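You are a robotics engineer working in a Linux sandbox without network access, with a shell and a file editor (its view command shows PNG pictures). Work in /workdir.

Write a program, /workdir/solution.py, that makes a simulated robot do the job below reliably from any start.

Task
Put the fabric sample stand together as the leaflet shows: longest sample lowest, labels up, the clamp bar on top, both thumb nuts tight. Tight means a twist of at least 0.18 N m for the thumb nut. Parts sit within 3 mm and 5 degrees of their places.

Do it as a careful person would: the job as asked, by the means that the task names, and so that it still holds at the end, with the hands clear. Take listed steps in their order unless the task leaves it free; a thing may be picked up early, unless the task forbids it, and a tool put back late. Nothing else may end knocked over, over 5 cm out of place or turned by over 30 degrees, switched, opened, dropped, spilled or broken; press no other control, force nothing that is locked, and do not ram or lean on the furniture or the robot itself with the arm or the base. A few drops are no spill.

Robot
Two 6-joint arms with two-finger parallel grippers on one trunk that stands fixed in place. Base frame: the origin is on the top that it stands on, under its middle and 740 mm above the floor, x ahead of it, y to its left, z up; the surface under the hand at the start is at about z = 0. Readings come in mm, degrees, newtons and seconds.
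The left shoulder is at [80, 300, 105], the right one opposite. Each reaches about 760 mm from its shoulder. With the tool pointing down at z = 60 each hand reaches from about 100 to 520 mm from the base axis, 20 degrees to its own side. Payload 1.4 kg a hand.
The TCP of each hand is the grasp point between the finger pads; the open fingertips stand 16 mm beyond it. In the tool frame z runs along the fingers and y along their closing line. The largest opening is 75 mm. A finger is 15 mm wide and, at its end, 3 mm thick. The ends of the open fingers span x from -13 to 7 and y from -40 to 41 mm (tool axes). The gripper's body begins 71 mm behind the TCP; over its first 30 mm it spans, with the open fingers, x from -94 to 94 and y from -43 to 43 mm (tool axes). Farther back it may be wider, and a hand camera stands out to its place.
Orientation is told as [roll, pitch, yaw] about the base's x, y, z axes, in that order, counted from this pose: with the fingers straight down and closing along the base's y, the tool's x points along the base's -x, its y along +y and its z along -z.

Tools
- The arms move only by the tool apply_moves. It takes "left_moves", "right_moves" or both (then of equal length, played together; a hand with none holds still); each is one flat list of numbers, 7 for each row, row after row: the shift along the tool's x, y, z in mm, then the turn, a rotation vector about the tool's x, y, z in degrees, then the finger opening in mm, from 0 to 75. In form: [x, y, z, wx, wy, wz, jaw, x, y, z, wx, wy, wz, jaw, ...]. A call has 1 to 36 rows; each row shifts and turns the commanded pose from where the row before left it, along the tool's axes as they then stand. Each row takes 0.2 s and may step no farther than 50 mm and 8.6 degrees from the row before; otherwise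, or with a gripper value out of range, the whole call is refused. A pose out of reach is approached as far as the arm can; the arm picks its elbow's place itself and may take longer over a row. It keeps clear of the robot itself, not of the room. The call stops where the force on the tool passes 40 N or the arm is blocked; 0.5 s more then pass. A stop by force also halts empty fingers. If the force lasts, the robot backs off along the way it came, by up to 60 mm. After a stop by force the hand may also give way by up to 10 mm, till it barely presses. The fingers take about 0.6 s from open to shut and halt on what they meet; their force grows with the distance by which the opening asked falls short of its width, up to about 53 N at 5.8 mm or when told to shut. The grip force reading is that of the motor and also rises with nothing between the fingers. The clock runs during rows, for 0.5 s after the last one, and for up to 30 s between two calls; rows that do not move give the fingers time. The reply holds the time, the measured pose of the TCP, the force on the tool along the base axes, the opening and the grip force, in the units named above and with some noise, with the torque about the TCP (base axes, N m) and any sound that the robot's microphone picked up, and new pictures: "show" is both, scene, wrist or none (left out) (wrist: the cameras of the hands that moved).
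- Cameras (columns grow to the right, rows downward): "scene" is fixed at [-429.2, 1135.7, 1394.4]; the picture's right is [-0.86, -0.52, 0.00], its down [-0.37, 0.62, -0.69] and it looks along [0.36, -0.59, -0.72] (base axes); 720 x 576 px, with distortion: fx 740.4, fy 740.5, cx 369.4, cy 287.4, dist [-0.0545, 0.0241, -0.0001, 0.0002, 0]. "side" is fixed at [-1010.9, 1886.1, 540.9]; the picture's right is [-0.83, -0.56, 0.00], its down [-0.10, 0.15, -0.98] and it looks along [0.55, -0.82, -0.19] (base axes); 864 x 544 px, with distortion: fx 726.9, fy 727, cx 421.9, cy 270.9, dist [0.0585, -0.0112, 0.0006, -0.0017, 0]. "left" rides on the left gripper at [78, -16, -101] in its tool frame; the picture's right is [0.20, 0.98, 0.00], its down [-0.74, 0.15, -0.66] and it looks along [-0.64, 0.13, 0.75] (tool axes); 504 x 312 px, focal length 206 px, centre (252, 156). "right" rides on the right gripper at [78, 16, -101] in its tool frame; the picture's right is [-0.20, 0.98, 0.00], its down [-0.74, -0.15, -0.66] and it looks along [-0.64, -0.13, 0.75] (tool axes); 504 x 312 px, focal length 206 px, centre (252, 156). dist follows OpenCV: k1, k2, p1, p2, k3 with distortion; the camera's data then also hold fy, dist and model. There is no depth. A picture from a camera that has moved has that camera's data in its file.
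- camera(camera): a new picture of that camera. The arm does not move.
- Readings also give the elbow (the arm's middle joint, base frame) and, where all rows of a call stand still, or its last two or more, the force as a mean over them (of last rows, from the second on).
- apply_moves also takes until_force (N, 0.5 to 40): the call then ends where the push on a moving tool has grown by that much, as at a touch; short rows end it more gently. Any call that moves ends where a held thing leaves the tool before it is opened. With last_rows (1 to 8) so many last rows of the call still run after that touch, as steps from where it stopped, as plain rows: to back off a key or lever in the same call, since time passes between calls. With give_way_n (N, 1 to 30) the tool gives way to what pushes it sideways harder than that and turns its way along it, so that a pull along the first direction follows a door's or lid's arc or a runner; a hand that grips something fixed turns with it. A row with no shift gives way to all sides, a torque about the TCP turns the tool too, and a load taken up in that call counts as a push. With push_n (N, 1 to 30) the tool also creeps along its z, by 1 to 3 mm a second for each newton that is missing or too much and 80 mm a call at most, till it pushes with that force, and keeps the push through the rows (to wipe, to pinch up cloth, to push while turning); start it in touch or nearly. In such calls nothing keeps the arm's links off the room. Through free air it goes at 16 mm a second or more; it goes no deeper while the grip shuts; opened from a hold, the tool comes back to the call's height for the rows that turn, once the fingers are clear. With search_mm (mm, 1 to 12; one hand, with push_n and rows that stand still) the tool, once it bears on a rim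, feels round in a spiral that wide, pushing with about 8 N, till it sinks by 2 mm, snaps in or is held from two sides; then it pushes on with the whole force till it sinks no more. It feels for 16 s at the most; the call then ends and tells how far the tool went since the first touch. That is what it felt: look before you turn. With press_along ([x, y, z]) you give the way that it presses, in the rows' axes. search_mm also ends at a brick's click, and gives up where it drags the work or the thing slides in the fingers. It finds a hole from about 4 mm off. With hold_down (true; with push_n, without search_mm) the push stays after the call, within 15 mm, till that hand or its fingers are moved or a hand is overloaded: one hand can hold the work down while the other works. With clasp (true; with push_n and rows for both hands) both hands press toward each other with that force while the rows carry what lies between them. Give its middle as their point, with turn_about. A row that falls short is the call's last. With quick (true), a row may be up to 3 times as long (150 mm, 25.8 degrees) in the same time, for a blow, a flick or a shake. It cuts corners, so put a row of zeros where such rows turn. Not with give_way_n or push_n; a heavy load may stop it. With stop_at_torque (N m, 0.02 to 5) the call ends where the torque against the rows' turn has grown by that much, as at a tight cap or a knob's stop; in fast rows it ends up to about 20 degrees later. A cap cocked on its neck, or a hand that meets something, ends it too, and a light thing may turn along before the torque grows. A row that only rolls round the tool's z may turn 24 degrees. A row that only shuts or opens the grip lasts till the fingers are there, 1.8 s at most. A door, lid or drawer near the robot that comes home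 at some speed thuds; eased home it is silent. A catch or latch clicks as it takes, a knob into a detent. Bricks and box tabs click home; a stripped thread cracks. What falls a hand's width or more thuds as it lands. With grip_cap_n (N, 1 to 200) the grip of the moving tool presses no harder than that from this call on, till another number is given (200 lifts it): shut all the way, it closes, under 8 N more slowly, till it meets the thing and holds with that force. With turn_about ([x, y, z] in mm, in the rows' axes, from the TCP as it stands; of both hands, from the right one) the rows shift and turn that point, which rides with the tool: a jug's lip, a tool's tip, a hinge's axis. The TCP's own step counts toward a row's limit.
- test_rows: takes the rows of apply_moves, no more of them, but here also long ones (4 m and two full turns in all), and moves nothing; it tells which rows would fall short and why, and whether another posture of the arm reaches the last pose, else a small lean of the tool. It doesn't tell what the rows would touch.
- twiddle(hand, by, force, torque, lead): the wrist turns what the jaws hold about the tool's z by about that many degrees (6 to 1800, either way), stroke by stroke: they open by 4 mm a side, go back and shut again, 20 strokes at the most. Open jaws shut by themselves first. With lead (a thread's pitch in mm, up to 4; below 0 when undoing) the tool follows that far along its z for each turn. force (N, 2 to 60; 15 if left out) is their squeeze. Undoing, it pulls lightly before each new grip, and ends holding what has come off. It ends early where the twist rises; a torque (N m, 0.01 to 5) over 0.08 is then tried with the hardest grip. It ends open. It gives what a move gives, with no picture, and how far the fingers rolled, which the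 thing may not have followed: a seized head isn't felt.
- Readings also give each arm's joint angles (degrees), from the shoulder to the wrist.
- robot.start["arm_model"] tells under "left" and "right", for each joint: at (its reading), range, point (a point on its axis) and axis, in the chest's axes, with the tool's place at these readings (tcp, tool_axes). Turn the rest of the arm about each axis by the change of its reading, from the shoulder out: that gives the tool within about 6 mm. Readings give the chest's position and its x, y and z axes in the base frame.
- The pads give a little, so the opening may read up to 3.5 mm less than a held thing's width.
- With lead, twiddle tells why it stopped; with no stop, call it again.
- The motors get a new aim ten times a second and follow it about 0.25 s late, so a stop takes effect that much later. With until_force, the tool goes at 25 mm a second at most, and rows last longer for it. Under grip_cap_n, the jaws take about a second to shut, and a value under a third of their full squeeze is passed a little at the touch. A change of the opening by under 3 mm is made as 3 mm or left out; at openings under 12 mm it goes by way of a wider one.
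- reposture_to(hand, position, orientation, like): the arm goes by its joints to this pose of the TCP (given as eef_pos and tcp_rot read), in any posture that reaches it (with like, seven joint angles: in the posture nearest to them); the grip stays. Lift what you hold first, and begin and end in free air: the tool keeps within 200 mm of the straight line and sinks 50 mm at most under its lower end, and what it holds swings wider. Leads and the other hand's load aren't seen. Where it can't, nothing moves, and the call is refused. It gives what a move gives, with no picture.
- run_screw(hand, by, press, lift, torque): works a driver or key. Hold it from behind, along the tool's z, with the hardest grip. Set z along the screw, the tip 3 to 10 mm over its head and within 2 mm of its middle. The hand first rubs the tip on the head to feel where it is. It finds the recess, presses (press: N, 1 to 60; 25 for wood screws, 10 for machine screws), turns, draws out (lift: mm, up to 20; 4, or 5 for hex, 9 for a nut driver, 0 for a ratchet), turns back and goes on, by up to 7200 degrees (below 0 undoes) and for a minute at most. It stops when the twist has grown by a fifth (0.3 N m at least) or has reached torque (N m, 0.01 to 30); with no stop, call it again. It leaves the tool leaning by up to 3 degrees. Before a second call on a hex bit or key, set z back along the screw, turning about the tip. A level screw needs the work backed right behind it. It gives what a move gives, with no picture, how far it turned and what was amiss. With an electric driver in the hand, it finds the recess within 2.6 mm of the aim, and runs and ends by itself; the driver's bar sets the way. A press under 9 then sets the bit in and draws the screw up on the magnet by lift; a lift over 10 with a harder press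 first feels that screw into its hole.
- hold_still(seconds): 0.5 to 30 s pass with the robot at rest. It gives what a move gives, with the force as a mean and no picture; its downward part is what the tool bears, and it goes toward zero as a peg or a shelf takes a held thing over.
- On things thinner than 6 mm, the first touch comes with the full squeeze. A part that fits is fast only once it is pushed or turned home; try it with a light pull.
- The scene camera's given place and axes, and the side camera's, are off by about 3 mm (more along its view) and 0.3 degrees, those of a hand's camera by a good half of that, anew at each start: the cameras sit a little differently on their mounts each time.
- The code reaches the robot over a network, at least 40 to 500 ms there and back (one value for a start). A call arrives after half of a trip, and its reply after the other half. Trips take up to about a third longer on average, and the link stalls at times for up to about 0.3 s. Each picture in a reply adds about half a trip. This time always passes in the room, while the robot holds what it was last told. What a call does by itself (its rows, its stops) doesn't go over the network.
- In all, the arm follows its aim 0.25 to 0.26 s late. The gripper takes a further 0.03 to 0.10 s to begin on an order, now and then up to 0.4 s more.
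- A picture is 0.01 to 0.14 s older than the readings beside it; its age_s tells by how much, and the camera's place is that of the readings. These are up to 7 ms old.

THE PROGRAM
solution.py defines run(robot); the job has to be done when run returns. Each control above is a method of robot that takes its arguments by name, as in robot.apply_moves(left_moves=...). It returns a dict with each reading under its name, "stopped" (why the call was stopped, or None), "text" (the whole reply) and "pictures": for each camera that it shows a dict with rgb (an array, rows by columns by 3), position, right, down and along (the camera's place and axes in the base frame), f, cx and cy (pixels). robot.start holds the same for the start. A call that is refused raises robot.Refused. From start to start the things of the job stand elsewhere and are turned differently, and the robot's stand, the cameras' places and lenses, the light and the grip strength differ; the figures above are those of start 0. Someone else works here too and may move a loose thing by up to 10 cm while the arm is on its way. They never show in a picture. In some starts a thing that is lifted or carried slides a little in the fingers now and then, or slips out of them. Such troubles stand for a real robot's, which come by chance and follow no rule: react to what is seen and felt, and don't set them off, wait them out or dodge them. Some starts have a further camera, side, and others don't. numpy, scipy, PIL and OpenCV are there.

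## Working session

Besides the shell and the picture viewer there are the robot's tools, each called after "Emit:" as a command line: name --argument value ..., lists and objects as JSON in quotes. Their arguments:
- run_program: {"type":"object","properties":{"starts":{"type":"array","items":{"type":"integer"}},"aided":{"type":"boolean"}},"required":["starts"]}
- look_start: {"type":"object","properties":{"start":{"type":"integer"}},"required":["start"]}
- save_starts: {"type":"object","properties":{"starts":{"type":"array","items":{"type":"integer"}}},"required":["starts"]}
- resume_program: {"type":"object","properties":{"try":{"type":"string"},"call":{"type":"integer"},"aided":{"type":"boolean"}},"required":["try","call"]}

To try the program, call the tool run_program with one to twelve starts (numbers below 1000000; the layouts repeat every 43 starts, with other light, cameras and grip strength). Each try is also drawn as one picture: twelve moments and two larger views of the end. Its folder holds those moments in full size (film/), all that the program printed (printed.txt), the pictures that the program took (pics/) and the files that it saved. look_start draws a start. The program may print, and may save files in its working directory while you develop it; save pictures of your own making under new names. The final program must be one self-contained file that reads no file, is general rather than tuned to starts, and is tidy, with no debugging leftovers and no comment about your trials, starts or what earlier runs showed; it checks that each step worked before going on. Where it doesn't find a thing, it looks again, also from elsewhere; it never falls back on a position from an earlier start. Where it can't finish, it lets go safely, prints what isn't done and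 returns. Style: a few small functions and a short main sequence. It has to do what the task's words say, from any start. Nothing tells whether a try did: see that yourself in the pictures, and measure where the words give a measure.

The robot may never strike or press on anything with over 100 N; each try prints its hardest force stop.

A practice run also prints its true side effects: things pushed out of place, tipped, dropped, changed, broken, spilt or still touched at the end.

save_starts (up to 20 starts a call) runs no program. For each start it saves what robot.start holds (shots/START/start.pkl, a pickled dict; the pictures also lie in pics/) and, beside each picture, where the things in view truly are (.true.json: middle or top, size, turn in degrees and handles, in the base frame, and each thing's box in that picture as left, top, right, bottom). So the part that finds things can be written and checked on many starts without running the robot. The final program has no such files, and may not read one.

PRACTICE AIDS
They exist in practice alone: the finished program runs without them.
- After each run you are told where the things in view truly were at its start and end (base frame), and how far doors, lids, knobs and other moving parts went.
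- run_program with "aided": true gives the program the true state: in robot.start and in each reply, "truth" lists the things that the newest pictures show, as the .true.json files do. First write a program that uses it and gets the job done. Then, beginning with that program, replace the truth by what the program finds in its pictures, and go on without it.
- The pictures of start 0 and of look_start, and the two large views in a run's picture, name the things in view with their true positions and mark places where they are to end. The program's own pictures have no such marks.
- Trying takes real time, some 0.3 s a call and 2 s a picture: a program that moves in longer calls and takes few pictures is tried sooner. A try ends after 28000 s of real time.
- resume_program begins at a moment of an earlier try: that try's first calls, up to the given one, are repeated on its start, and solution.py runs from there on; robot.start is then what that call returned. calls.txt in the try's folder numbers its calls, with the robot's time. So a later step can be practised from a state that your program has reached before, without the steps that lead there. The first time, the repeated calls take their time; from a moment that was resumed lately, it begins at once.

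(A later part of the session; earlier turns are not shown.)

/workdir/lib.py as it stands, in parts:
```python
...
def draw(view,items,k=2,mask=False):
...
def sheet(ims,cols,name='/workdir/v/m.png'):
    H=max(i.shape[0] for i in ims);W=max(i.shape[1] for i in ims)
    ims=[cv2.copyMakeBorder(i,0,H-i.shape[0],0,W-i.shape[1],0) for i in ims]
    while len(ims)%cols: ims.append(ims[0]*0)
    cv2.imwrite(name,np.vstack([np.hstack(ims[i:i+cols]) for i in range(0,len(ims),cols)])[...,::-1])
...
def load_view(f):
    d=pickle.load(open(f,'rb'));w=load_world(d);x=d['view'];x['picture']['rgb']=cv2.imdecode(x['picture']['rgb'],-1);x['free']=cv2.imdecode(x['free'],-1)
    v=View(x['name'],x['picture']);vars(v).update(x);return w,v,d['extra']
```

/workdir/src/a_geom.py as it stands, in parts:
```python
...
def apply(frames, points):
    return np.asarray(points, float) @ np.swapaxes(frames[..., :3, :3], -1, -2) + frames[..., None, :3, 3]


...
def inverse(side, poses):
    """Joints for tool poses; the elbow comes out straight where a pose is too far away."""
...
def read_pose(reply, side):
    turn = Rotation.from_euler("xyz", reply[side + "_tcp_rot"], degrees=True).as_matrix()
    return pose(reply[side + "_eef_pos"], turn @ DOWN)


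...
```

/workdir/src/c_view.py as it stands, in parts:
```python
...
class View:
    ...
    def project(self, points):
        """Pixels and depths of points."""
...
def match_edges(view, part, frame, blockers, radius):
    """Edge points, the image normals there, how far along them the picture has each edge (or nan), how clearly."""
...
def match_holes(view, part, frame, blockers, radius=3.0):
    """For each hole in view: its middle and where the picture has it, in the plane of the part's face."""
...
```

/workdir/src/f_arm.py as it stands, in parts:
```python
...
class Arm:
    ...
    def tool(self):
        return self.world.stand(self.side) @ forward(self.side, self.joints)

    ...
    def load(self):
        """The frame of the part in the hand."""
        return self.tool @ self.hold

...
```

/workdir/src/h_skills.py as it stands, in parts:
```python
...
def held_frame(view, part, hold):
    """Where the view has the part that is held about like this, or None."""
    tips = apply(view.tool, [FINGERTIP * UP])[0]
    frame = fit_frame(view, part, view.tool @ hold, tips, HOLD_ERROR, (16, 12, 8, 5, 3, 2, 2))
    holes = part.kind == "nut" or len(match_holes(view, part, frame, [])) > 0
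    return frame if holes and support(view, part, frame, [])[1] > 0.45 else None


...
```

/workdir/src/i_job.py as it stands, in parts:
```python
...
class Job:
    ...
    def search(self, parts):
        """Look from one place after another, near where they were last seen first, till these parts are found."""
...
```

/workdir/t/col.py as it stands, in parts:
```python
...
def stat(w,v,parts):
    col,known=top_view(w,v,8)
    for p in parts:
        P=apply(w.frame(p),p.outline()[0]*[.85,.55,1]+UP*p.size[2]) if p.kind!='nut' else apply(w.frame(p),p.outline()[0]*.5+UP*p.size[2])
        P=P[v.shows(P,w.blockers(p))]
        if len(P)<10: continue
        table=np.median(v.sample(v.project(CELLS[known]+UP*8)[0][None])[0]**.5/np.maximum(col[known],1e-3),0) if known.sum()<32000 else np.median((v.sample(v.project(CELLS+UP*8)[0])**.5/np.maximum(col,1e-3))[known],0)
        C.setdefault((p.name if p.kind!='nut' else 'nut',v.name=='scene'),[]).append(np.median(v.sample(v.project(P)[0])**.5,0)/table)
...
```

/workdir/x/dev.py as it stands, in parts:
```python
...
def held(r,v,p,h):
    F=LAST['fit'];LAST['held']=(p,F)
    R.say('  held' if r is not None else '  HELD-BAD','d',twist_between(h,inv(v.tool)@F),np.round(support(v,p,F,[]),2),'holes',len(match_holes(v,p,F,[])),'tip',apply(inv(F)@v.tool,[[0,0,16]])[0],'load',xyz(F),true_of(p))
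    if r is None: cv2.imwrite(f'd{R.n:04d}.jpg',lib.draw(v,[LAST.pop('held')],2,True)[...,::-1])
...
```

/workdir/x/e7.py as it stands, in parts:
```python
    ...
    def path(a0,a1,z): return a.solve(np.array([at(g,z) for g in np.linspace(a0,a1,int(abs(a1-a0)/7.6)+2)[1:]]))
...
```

```bash
cd /workdir && cat > t/h.py <<'E'
import sys;sys.path.insert(0,'/workdir')
from lib import *
# h.py files...: in-hand fits, zoomed
ims=[]
for f in sys.argv[1:]:
    w,v,x=load_view('runs/'+f+'.pkl');p=w.parts[x['part']]
    F=held_frame(v,p,x['hold'])
    if F is None: F=v.tool@x['hold']
    k=4;im=draw(v,[],k)
    P,ac,off,wt=match_edges(v,p,F,[],3)
    uv=v.project(P)[0]
    for u,a,o in zip(uv,ac,off):
        cv2.circle(im,tuple(np.int32((u*k+(k-1)/2)*16)),20,(0,255,0) if np.isfinite(o) else (255,0,0),-1,cv2.LINE_AA,4)
    for e,g in match_holes(v,p,F,[]):
        cv2.circle(im,tuple(np.int32((v.project(e)[0]*k+(k-1)/2)*16)),20,(0,255,0),-1,cv2.LINE_AA,4)
    c=np.int32(np.clip(v.project(apply(v.tool,[[0,0,16]]))[0][0],[80,120],[424,250])*k)
    ims.append(im[max(0,c[1]-480):c[1]+320,c[0]-320:c[0]+320])
sheet(ims,3)
E
python3 t/h.py 026_start177/h0146 026_start177/h0149 026_start0/h0225 026_start0/h0311 026_start0/h0314 026_start177/h0547 2>&1 || ls runs/026_start177/h05*
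```

```text
Traceback (most recent call last):
  File "/workdir/t/h.py", line 6, in <module>
    w,v,x=load_view('runs/'+f+'.pkl');p=w.parts[x['part']]
          ~~~~~~~~~^^^^^^^^^^^^^^^^^^
  File "/workdir/lib.py", line 69, in load_view
    d=pickle.load(open(f,'rb'));w=load_world(d);x=d['view'];x['picture']['rgb']=cv2.imdecode(x['picture']['rgb'],-1);x['free']=cv2.imdecode(x['free'],-1)
                  ~~~~^^^^^^^^
FileNotFoundError: [Errno 2] No such file or directory: 'runs/026_start177/h0547.pkl'
runs/026_start177/h0501.pkl
runs/026_start177/h0511.pkl
runs/026_start177/h0523.pkl
runs/026_start177/h0526.pkl
runs/026_start177/h0543.pkl
runs/026_start177/h0546.pkl
```

View /workdir/v/m.png

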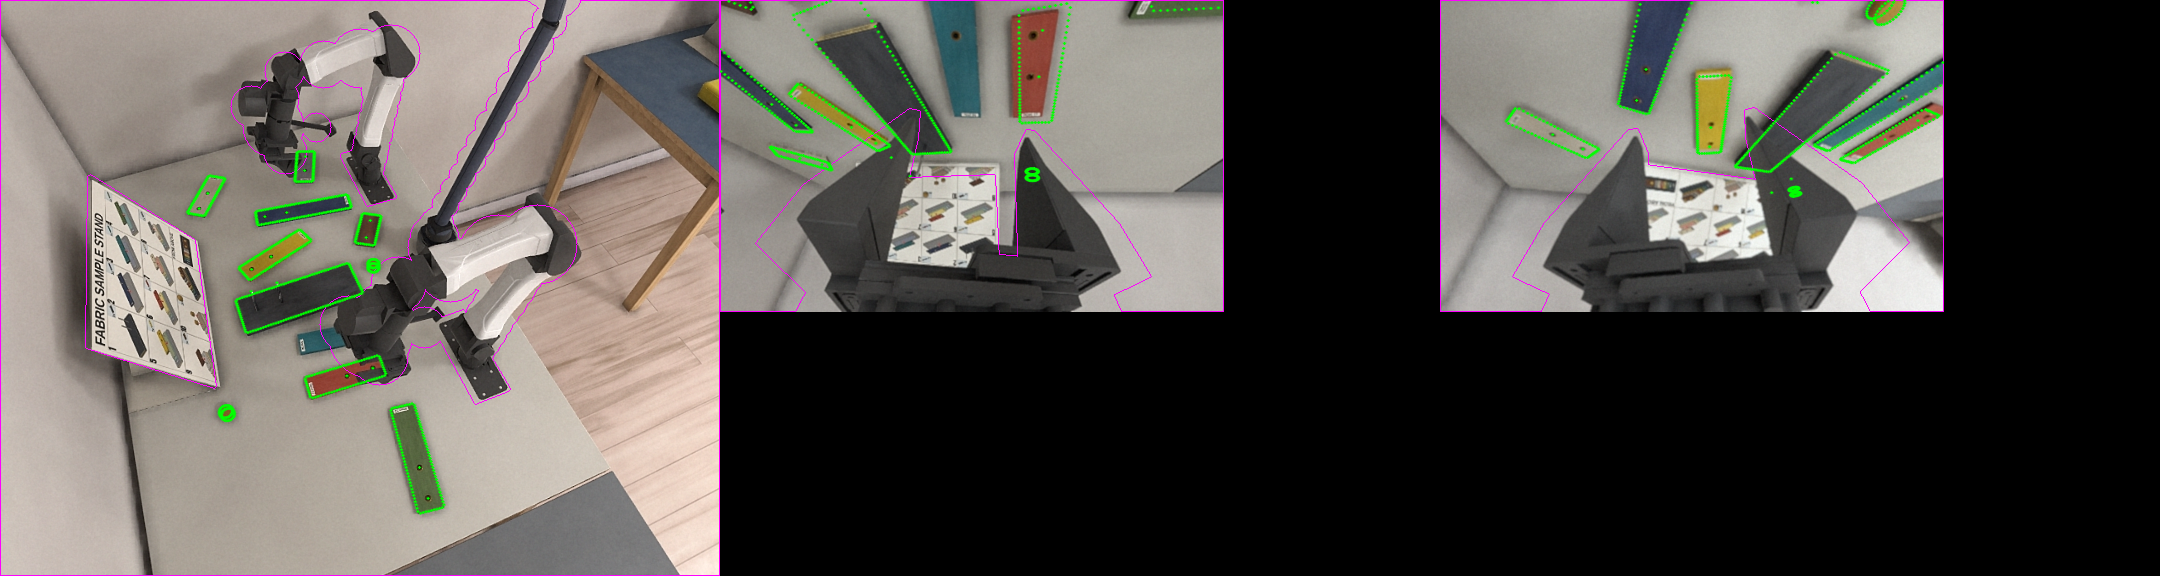

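```bash
cd /workdir && python3 t/h.py 026_start177/h0146 026_start177/h0149 026_start0/h0225 026_start0/h0311 026_start0/h0314 026_start177/h0546
```

```text
(no output)
```

View /workdir/v/m.png

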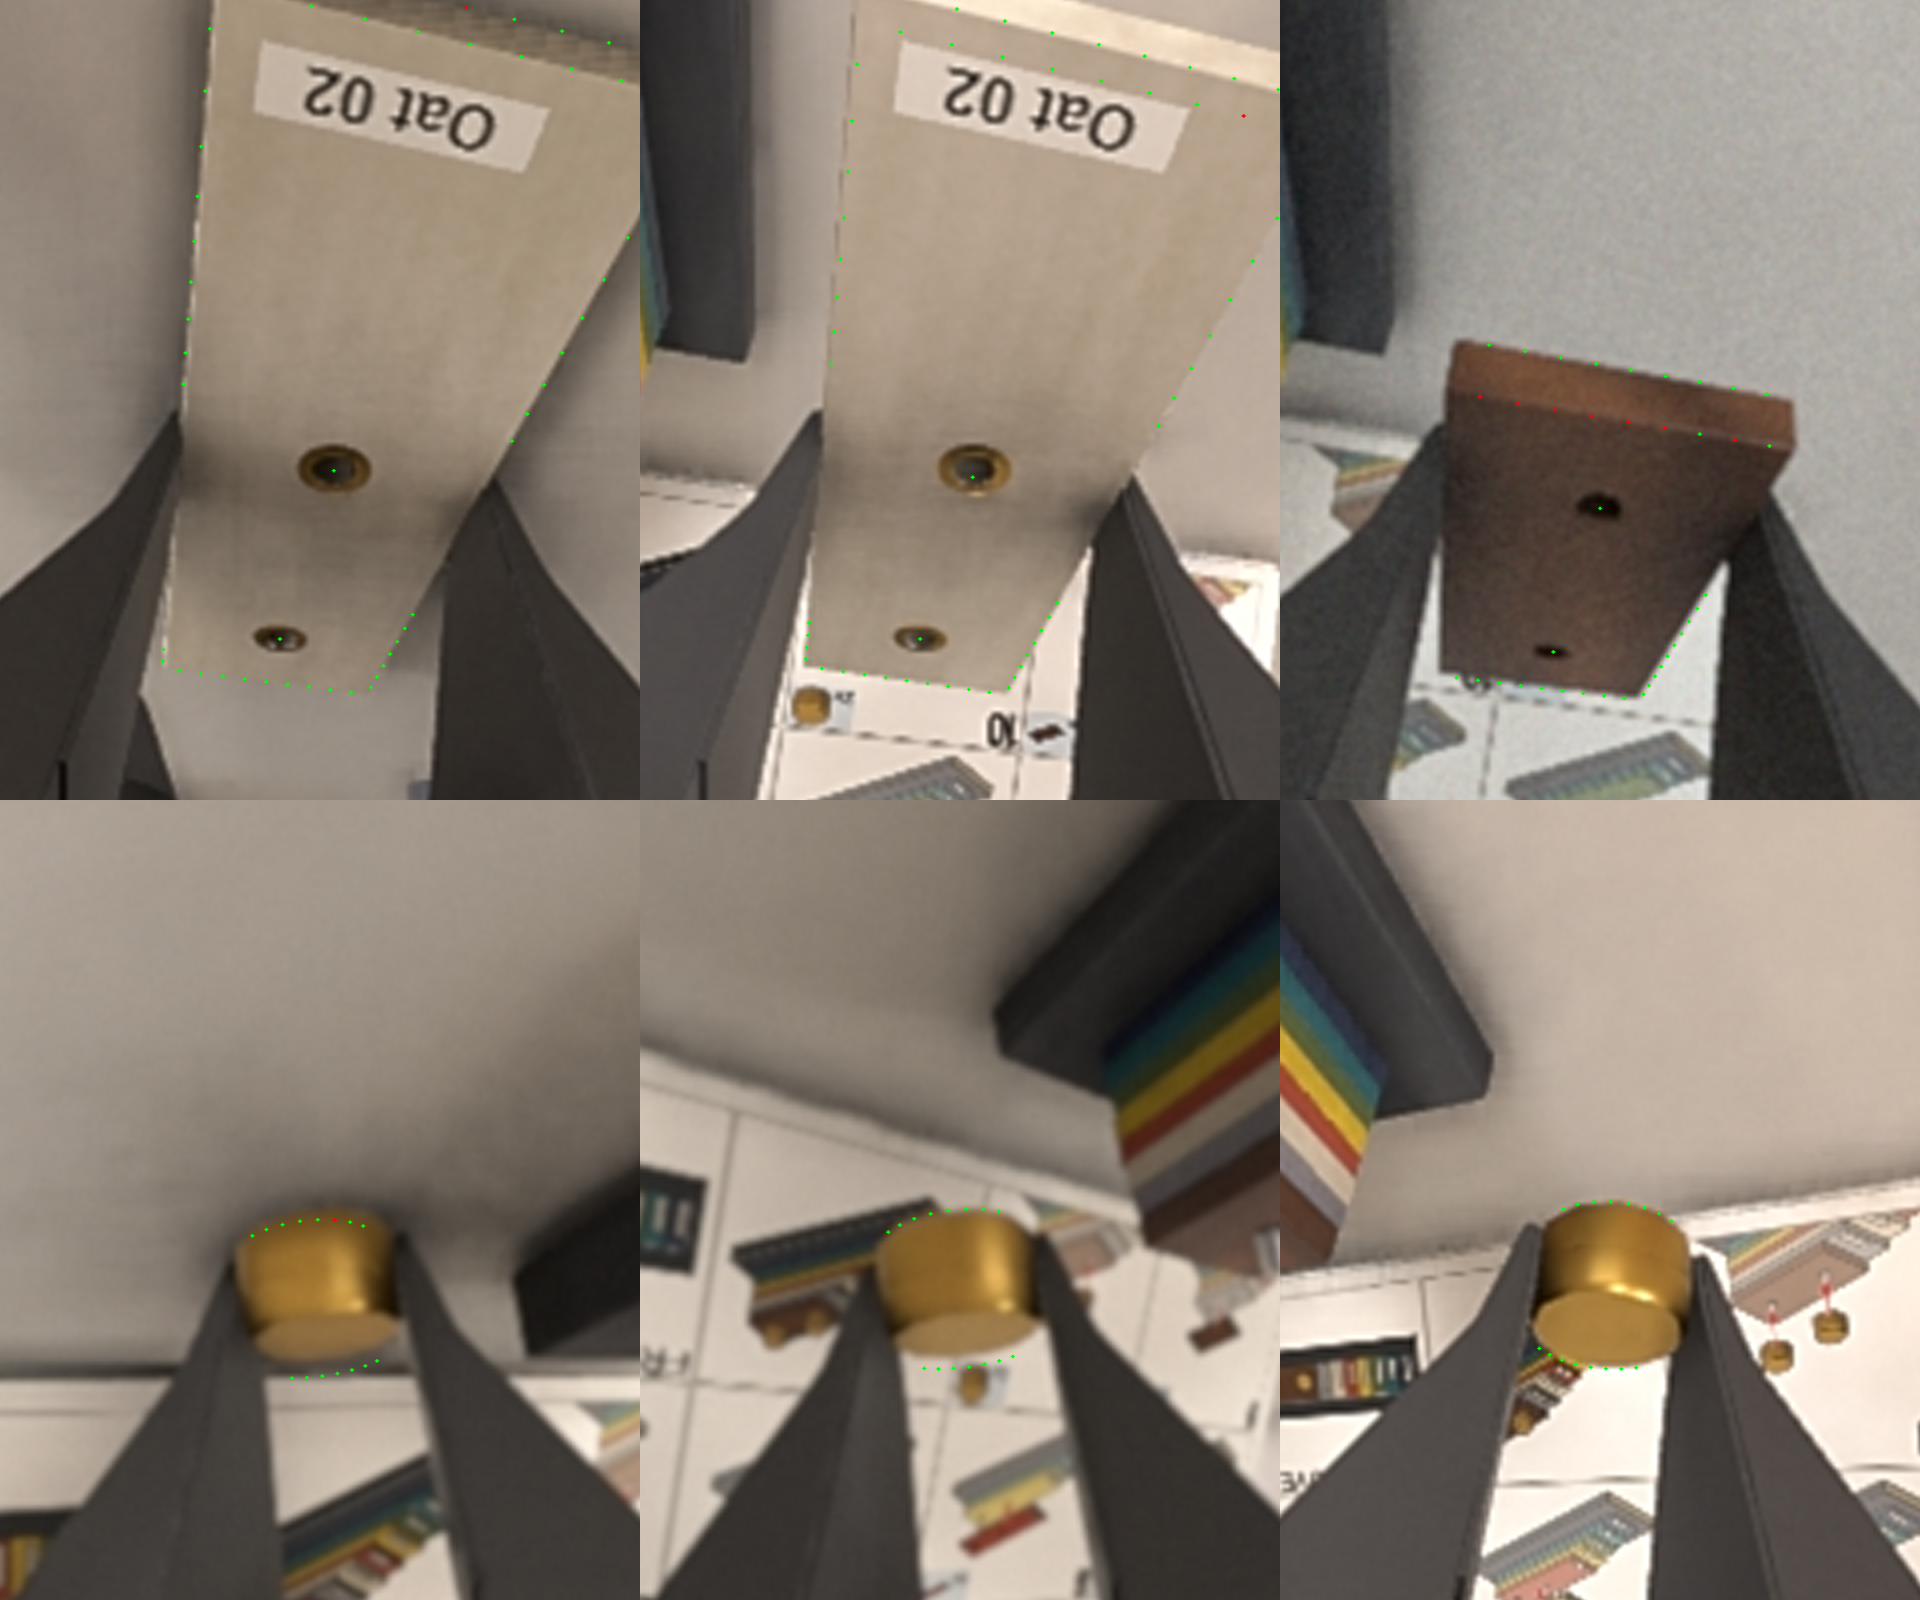

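```bash
cd /workdir && cat > t/stat.py <<'E'
import sys,re,glob
# stat.py runs...: one line per threading
for d in sum([sorted(glob.glob(f'/workdir/runs/{a}*')) for a in sys.argv[1:]],[]):
    print(d.split('/')[-1]);taps=[];held=[];plan=''
    for l in open(d+'/dbg.txt'):
        a=lambda s:[float(x) for x in s.split()]
        br=re.findall(r'\[([-\d. e]+)\]',l)
        if 'PLAN' in l: held=[];m=re.search(r'\]\), (\d+), array',l);plan=m and m.group(1)
        if 'held' in l.lower() and ' d [' in l: held.append(a(br[1])[:3])
        if '  tap' in l: taps.append(a(br[2]))
        if 'threaded' in l:
            print(f' {br[0]:>4}',' '.join(l.split()[2:4])[:9].ljust(9),'lean',plan,'n',len(taps),'rim',taps[0][2],'last',taps[-1],'in',br[1] if 'None' not in l else None,'held',*held[-2:]);taps=[]
E
python3 t/stat.py 026; grep -B3 -A1 "sticks" runs/026*/dbg.txt | cut -c18-200
```

```text
026_start0
   40 right nav lean 24 n 2 rim 0.9 last [-1.0, -0.2, -9.3] in -0.9 -0.2 held [-0.9, 0.4, 1.6] [-0.3, -0.1, 0.5]
   63 left teal lean 20 n 2 rim -0.9 last [-0.8, -0.1, -8.2] in 0.1 0.  held [-0.5, 0.5, 0.2] [-0.6, -0.0, 0.4]
   82 left gree lean 20 n 2 rim -0.4 last [-0.4, 0.3, -7.6] in -0.4  0.5 held [-0.9, 1.6, 1.3] [0.3, -0.0, 0.1]
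  102 left yell lean 24 n 2 rim -1.0 last [0.3, 0.4, -10.9] in 0.5 0.6 held [0.3, -0.4, 0.8] [-0.4, -0.1, 0.4]
  124 left red  lean 20 n 2 rim -0.3 last [0.7, -0.6, -8.5] in  1.5 -0.  held [-0.3, 0.4, -0.0] [-0.0, -0.1, -0.1]
  151 left red  lean 20 n 2 rim 0.0 last [0.1, -1.0, -8.9] in  0.4 -0.4 held [0.7, -0.9, -0.7] [-0.4, -0.0, 0.1]
  175 right bei lean 24 n 3 rim 0.7 last [-1.3, -0.4, -3.8] in -1.1 -0.3 held [1.5, -0.2, -1.2] [-1.4, -0.4, 1.5]
  211 left grey lean 20 n 2 rim -0.5 last [0.1, -1.7, -10.9] in  0.8 -1.  held [0.5, -1.1, -2.1] [-1.1, 0.6, 2.0]
  298 left clam lean 20 n 32 rim -1.5 last [1.6, -0.3, -6.2] in  2.4 -0.3 held [0.1, -0.7, 0.8] [-1.4, 0.8, 1.8]
  424 right fir lean 33 n 41 rim 2.4 last [-1.4, 1.9, 2.0] in None held [-1.3, -0.1, -1.9] [1.9, 1.7, -0.2]
  544 right fir lean 33 n 41 rim 0.8 last [2.3, 0.7, 0.3] in None held [1.9, 1.7, -0.2] [0.5, -1.5, 1.1]
  649 right fir lean 33 n 41 rim 0.3 last [1.6, -2.3, 0.4] in None held [0.5, -1.5, 1.1] [0.1, -0.7, -0.1]
  788 right fir lean 33 n 41 rim 1.8 last [-0.2, -3.0, 1.4] in None held [-1.2, 0.2, -0.0] [0.6, 1.5, -0.3]
  851 right fir lean 33 n 25 rim 1.2 last [-0.4, -3.6, -4.7] in -1.  -3.5 held [0.6, 1.5, -0.3] [-0.4, 0.1, 0.5]
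026_start177
   37 left navy lean 24 n 2 rim -3.4 last [0.4, -0.4, -13.2] in 0.2 0.  held [-0.9, 0.6, 1.3] [-0.3, -0.1, -0.0]
   58 left teal lean 15 n 2 rim -1.7 last [-0.3, -1.1, -11.5] in -0.4 -0.6 held [0.3, 0.7, 0.6] [-0.1, -0.1, -0.1]
   77 left gree lean 15 n 2 rim -1.5 last [-0.2, -1.7, -12.2] in -0.4 -0.2 held [2.7, 0.4, 0.1] [-0.7, 0.1, 0.3]
   96 left yell lean 15 n 2 rim -1.1 last [-0.3, -0.7, -16.3] in -1.1  0.6 held [1.1, 0.7, 1.9] [0.1, -0.1, 0.0]
  115 left red  lean 15 n 2 rim -1.5 last [-0.9, -1.5, -11.2] in -0.6 -0.5 held [1.8, 1.0, 0.3] [-0.0, 0.0, -0.1]
  260 left beig lean 15 n 41 rim -3.1 last [0.7, -2.9, -4.5] in None held [0.3, -1.0, 0.4] [-3.7, 0.7, 3.5]
  361 left beig lean 15 n 41 rim -3.7 last [-2.7, -3.7, -5.4] in None held [-3.7, 0.7, 3.5] [-0.4, 0.2, 1.4]
  447 left beig lean 15 n 32 rim -3.8 last [2.2, 0.2, -12.1] in 2.5 0.7 held [-0.4, 0.2, 1.4] [0.1, -0.1, 0.5]
  487 left grey lean 15 n 2 rim -2.0 last [0.9, -0.0, -9.4] in  1.3 -0.1 held [0.8, 0.4, 0.3] [-3.2, 0.4, 3.7]
  506 left clam lean 15 n 2 rim -1.7 last [1.4, 0.6, -8.1] in 0.9 0.9 held [-0.2, 0.4, 1.5] [-0.1, 0.2, -0.1]
  532 left clam lean 15 n 2 rim -3.0 last [1.5, -0.3, -12.9] in 1.8 1.1 held [-0.2, 2.0, 2.9] [-1.3, 0.2, 1.4]
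  555 left firs lean 20 n 3 rim -2.7 last [1.3, 0.6, -8.5] in  3.  -0.2 held [0.7, 0.6, 1.8] [-0.8, 0.8, 1.1]
  682 left seco lean 15 n 4 rim -3.2 last [3.3, 0.5, -8.7] in 3.4 0.4 held [0.8, 2.6, 0.6] [-0.5, 0.3, 0.3]
bg.txt-[122]   tap [-0.   6.3] [ 0.2  5.4 -0.3] hov z 11.3 rot [0.8 1.  0.1] F [-3.2, 1.5, 3.3]
bg.txt-[124]   tap [0.1 0.3] [ 0.7 -0.6 -8.5] hov z 7.6 rot [1.4 1.4 0. ] F [-1.6, -0.1, -0.7]
bg.txt-[124]  threaded left red sample [ 1.5 -0. ] bias [ 0.5 -0.3] q [-41.4  33.6  64.9  69.7  14.   40.3]
bg.txt:[125] TROUBLE the red sample sticks on the posts
bg.txt-[129]   held d [-0.1  0.  -0.1 -0.1 -0.7 -0.2] [44.  1.] holes 2 tip [-6.2  1.1  1.5] load [413.6 125.9  36.5  -0.1] [([414.0, 126.0, 41.0], -90.0, 1)]

/dbg.txt-[504]   tap [1.  5.9] [ 1.7  5.2 -1.7] hov z 8.2 rot [ 0.8  1.4 -0.1] F [-4.0, 1.9, 2.2]
/dbg.txt-[506]   tap [ 1.  -0.1] [ 1.4  0.6 -8.1] hov z 9.9 rot [1.  2.4 0.2] F [-0.9, 0.1, -0.1]
/dbg.txt-[506]  threaded left clamp bar [0.9 0.9] bias [1.3 0.4] q [-25.8  31.8  67.4  71.9   5.   25.3]
/dbg.txt:[507] TROUBLE the clamp bar sticks on the posts
/dbg.txt-[511]   held d [ 0.1 -0.1 -0.   0.6 -0.   0. ] [36.  1.] holes 2 tip [12.2 -1.7  6.1] load [439.8 224.8  37.7  -0.1] [([439.0, 223.0, 44.0], 90.0, 0)]
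```

```bash
cd /workdir && cat > t/c.py <<'E'
import sys;sys.path.insert(0,'/workdir')
from lib import *
# c.py run from to [size]: calls with readings
L=pickle.load(open(glob.glob(f'/workdir/runs/{sys.argv[1]}*')[0]+'/log.pkl','rb'))
for e in L[int(sys.argv[2]):int(sys.argv[3])+1]:
    r=e['reply'];k=[k for k in e['kw'] if k.endswith('moves')]
    if not k: print(e['n'],e['name'],e['kw'].get('camera',''));continue
    s=k[0][:-6];m=np.reshape(e['kw'][k[0]],(-1,7))
    T=[(t['centre'],t['yaw'],t['tilt']) for t in r.get('truth',[]) if len(sys.argv)>4 and (str(int(t['size'][1])) in sys.argv[4:] or t['name'][-3:] in sys.argv[4:])]
    print(e['n'],s[0],len(m),'jaw',m[-1,6],'p',r[s+'_eef_pos'],'q',inverse(s,read_pose(r,s)).round(1),'F',r[s+'_ft_force'],'Mz',r[s+'_moment'][2],'w',r[s+'_width'],r['stopped'] or '',*T)
E
python3 t/c.py 026_start0 123 126 166; python3 t/c.py 026_start177 505 508 102;  python3 t/c.py 026_start177 532 534 102; python3 t/c.py 026_start177 37 39 250
```

```text
123 l 6 jaw 0.0 p [393.6, 18.6, 123.9] q [-41.9  30.9  64.9  69.5  14.9  44.3] F [0.5, -1.0, 0.5] Mz -0.01 w 48.8  ([404.0, 20.0, 109.0], -90.0, 1)
124 l 5 jaw 0.0 p [394.7, 18.5, 108.8] q [-41.9  33.   65.   69.4  15.2  44.2] F [-1.6, -0.1, -0.7] Mz 0.04 w 48.8  ([405.0, 20.0, 94.0], -90.0, 3)
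125 l 9 jaw 0.0 p [394.0, 19.2, 103.8] q [-41.9  26.9  75.9  59.3  15.3  44.4] F [-3.2, 0.4, 13.1] Mz -0.01 w 48.8  ([405.0, 20.0, 91.0], -90.0, 4)
126 l 7 jaw 0.0 p [393.7, 21.5, 143.1] q [-41.8  27.5  66.1  68.6  15.4  44.3] F [-1.6, 1.5, -2.0] Mz -0.03 w 48.8  ([404.0, 22.0, 129.0], -89.0, 4)
505 l 7 jaw 0.0 p [445.4, 112.1, 132.6] q [-26.1  28.4  66.7  67.7   7.   26.6] F [-0.2, -0.1, 0.6] Mz -0.02 w 49.0  ([435.0, 120.0, 115.0], 90.0, 1)
506 l 5 jaw 0.0 p [445.4, 111.0, 113.4] q [-26.2  30.7  67.3  67.2   6.9  26.6] F [-0.9, 0.1, -0.1] Mz -0.04 w 49.0  ([436.0, 120.0, 97.0], 90.0, 3)
507 l 4 jaw 0.0 p [444.8, 112.0, 110.5] q [-26.1  26.4  75.   60.3   7.1  26.8] F [1.7, -0.6, 7.2] Mz -0.03 w 49.0  ([435.0, 120.0, 92.0], 90.0, 1)
508 l 5 jaw 0.0 p [443.2, 113.7, 142.9] q [-26.1  26.7  67.2  67.7   7.1  26.8] F [-2.7, 1.7, -0.9] Mz -0.03 w 49.0  ([434.0, 121.0, 124.0], 90.0, 1)
532 l 5 jaw 0.0 p [406.1, 109.7, 111.6] q [-29.4  22.3  80.1  63.4   9.1  30.5] F [-1.8, 0.9, 0.3] Mz 0.0 w 49.0  ([435.0, 120.0, 93.0], 91.0, 3)
533 l 4 jaw 0.0 p [405.5, 110.6, 103.0] q [-29.5  18.2  88.2  55.4   9.4  30.7] F [0.9, -1.1, 0.5] Mz -0.07 w 49.0  ([435.0, 120.0, 84.0], 91.0, 1)
534 l 3 jaw 70.0 p [405.3, 110.8, 102.2] q [-29.5  18.1  88.4  55.2   9.5  30.7] F [0.7, -1.3, -0.2] Mz -0.05 w 69.8  ([436.0, 120.0, 81.0], 91.0, 0)
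37 l 5 jaw 0.0 p [379.3, 108.6, 113.9] q [-34.    9.8  97.1  51.3  15.   32.5] F [-0.3, 0.7, 0.0] Mz 0.02 w 48.8  ([362.0, 119.0, 93.0], -90.0, 3)
38 l 14 jaw 0.0 p [378.3, 109.1, 46.9] q [-34.1   9.7 113.7  31.6  15.3  33. ] F [-0.6, -0.3, 6.4] Mz -0.07 w 48.8  ([362.0, 120.0, 25.0], -90.0, 1)
39 l 3 jaw 70.0 p [378.1, 115.7, 47.4] q [-33.8   9.4 113.8  32.3  16.3  32.7] F [-1.9, 1.1, 8.1] Mz -0.12 w 69.7  ([362.0, 120.0, 24.0], -90.0, 0)
```

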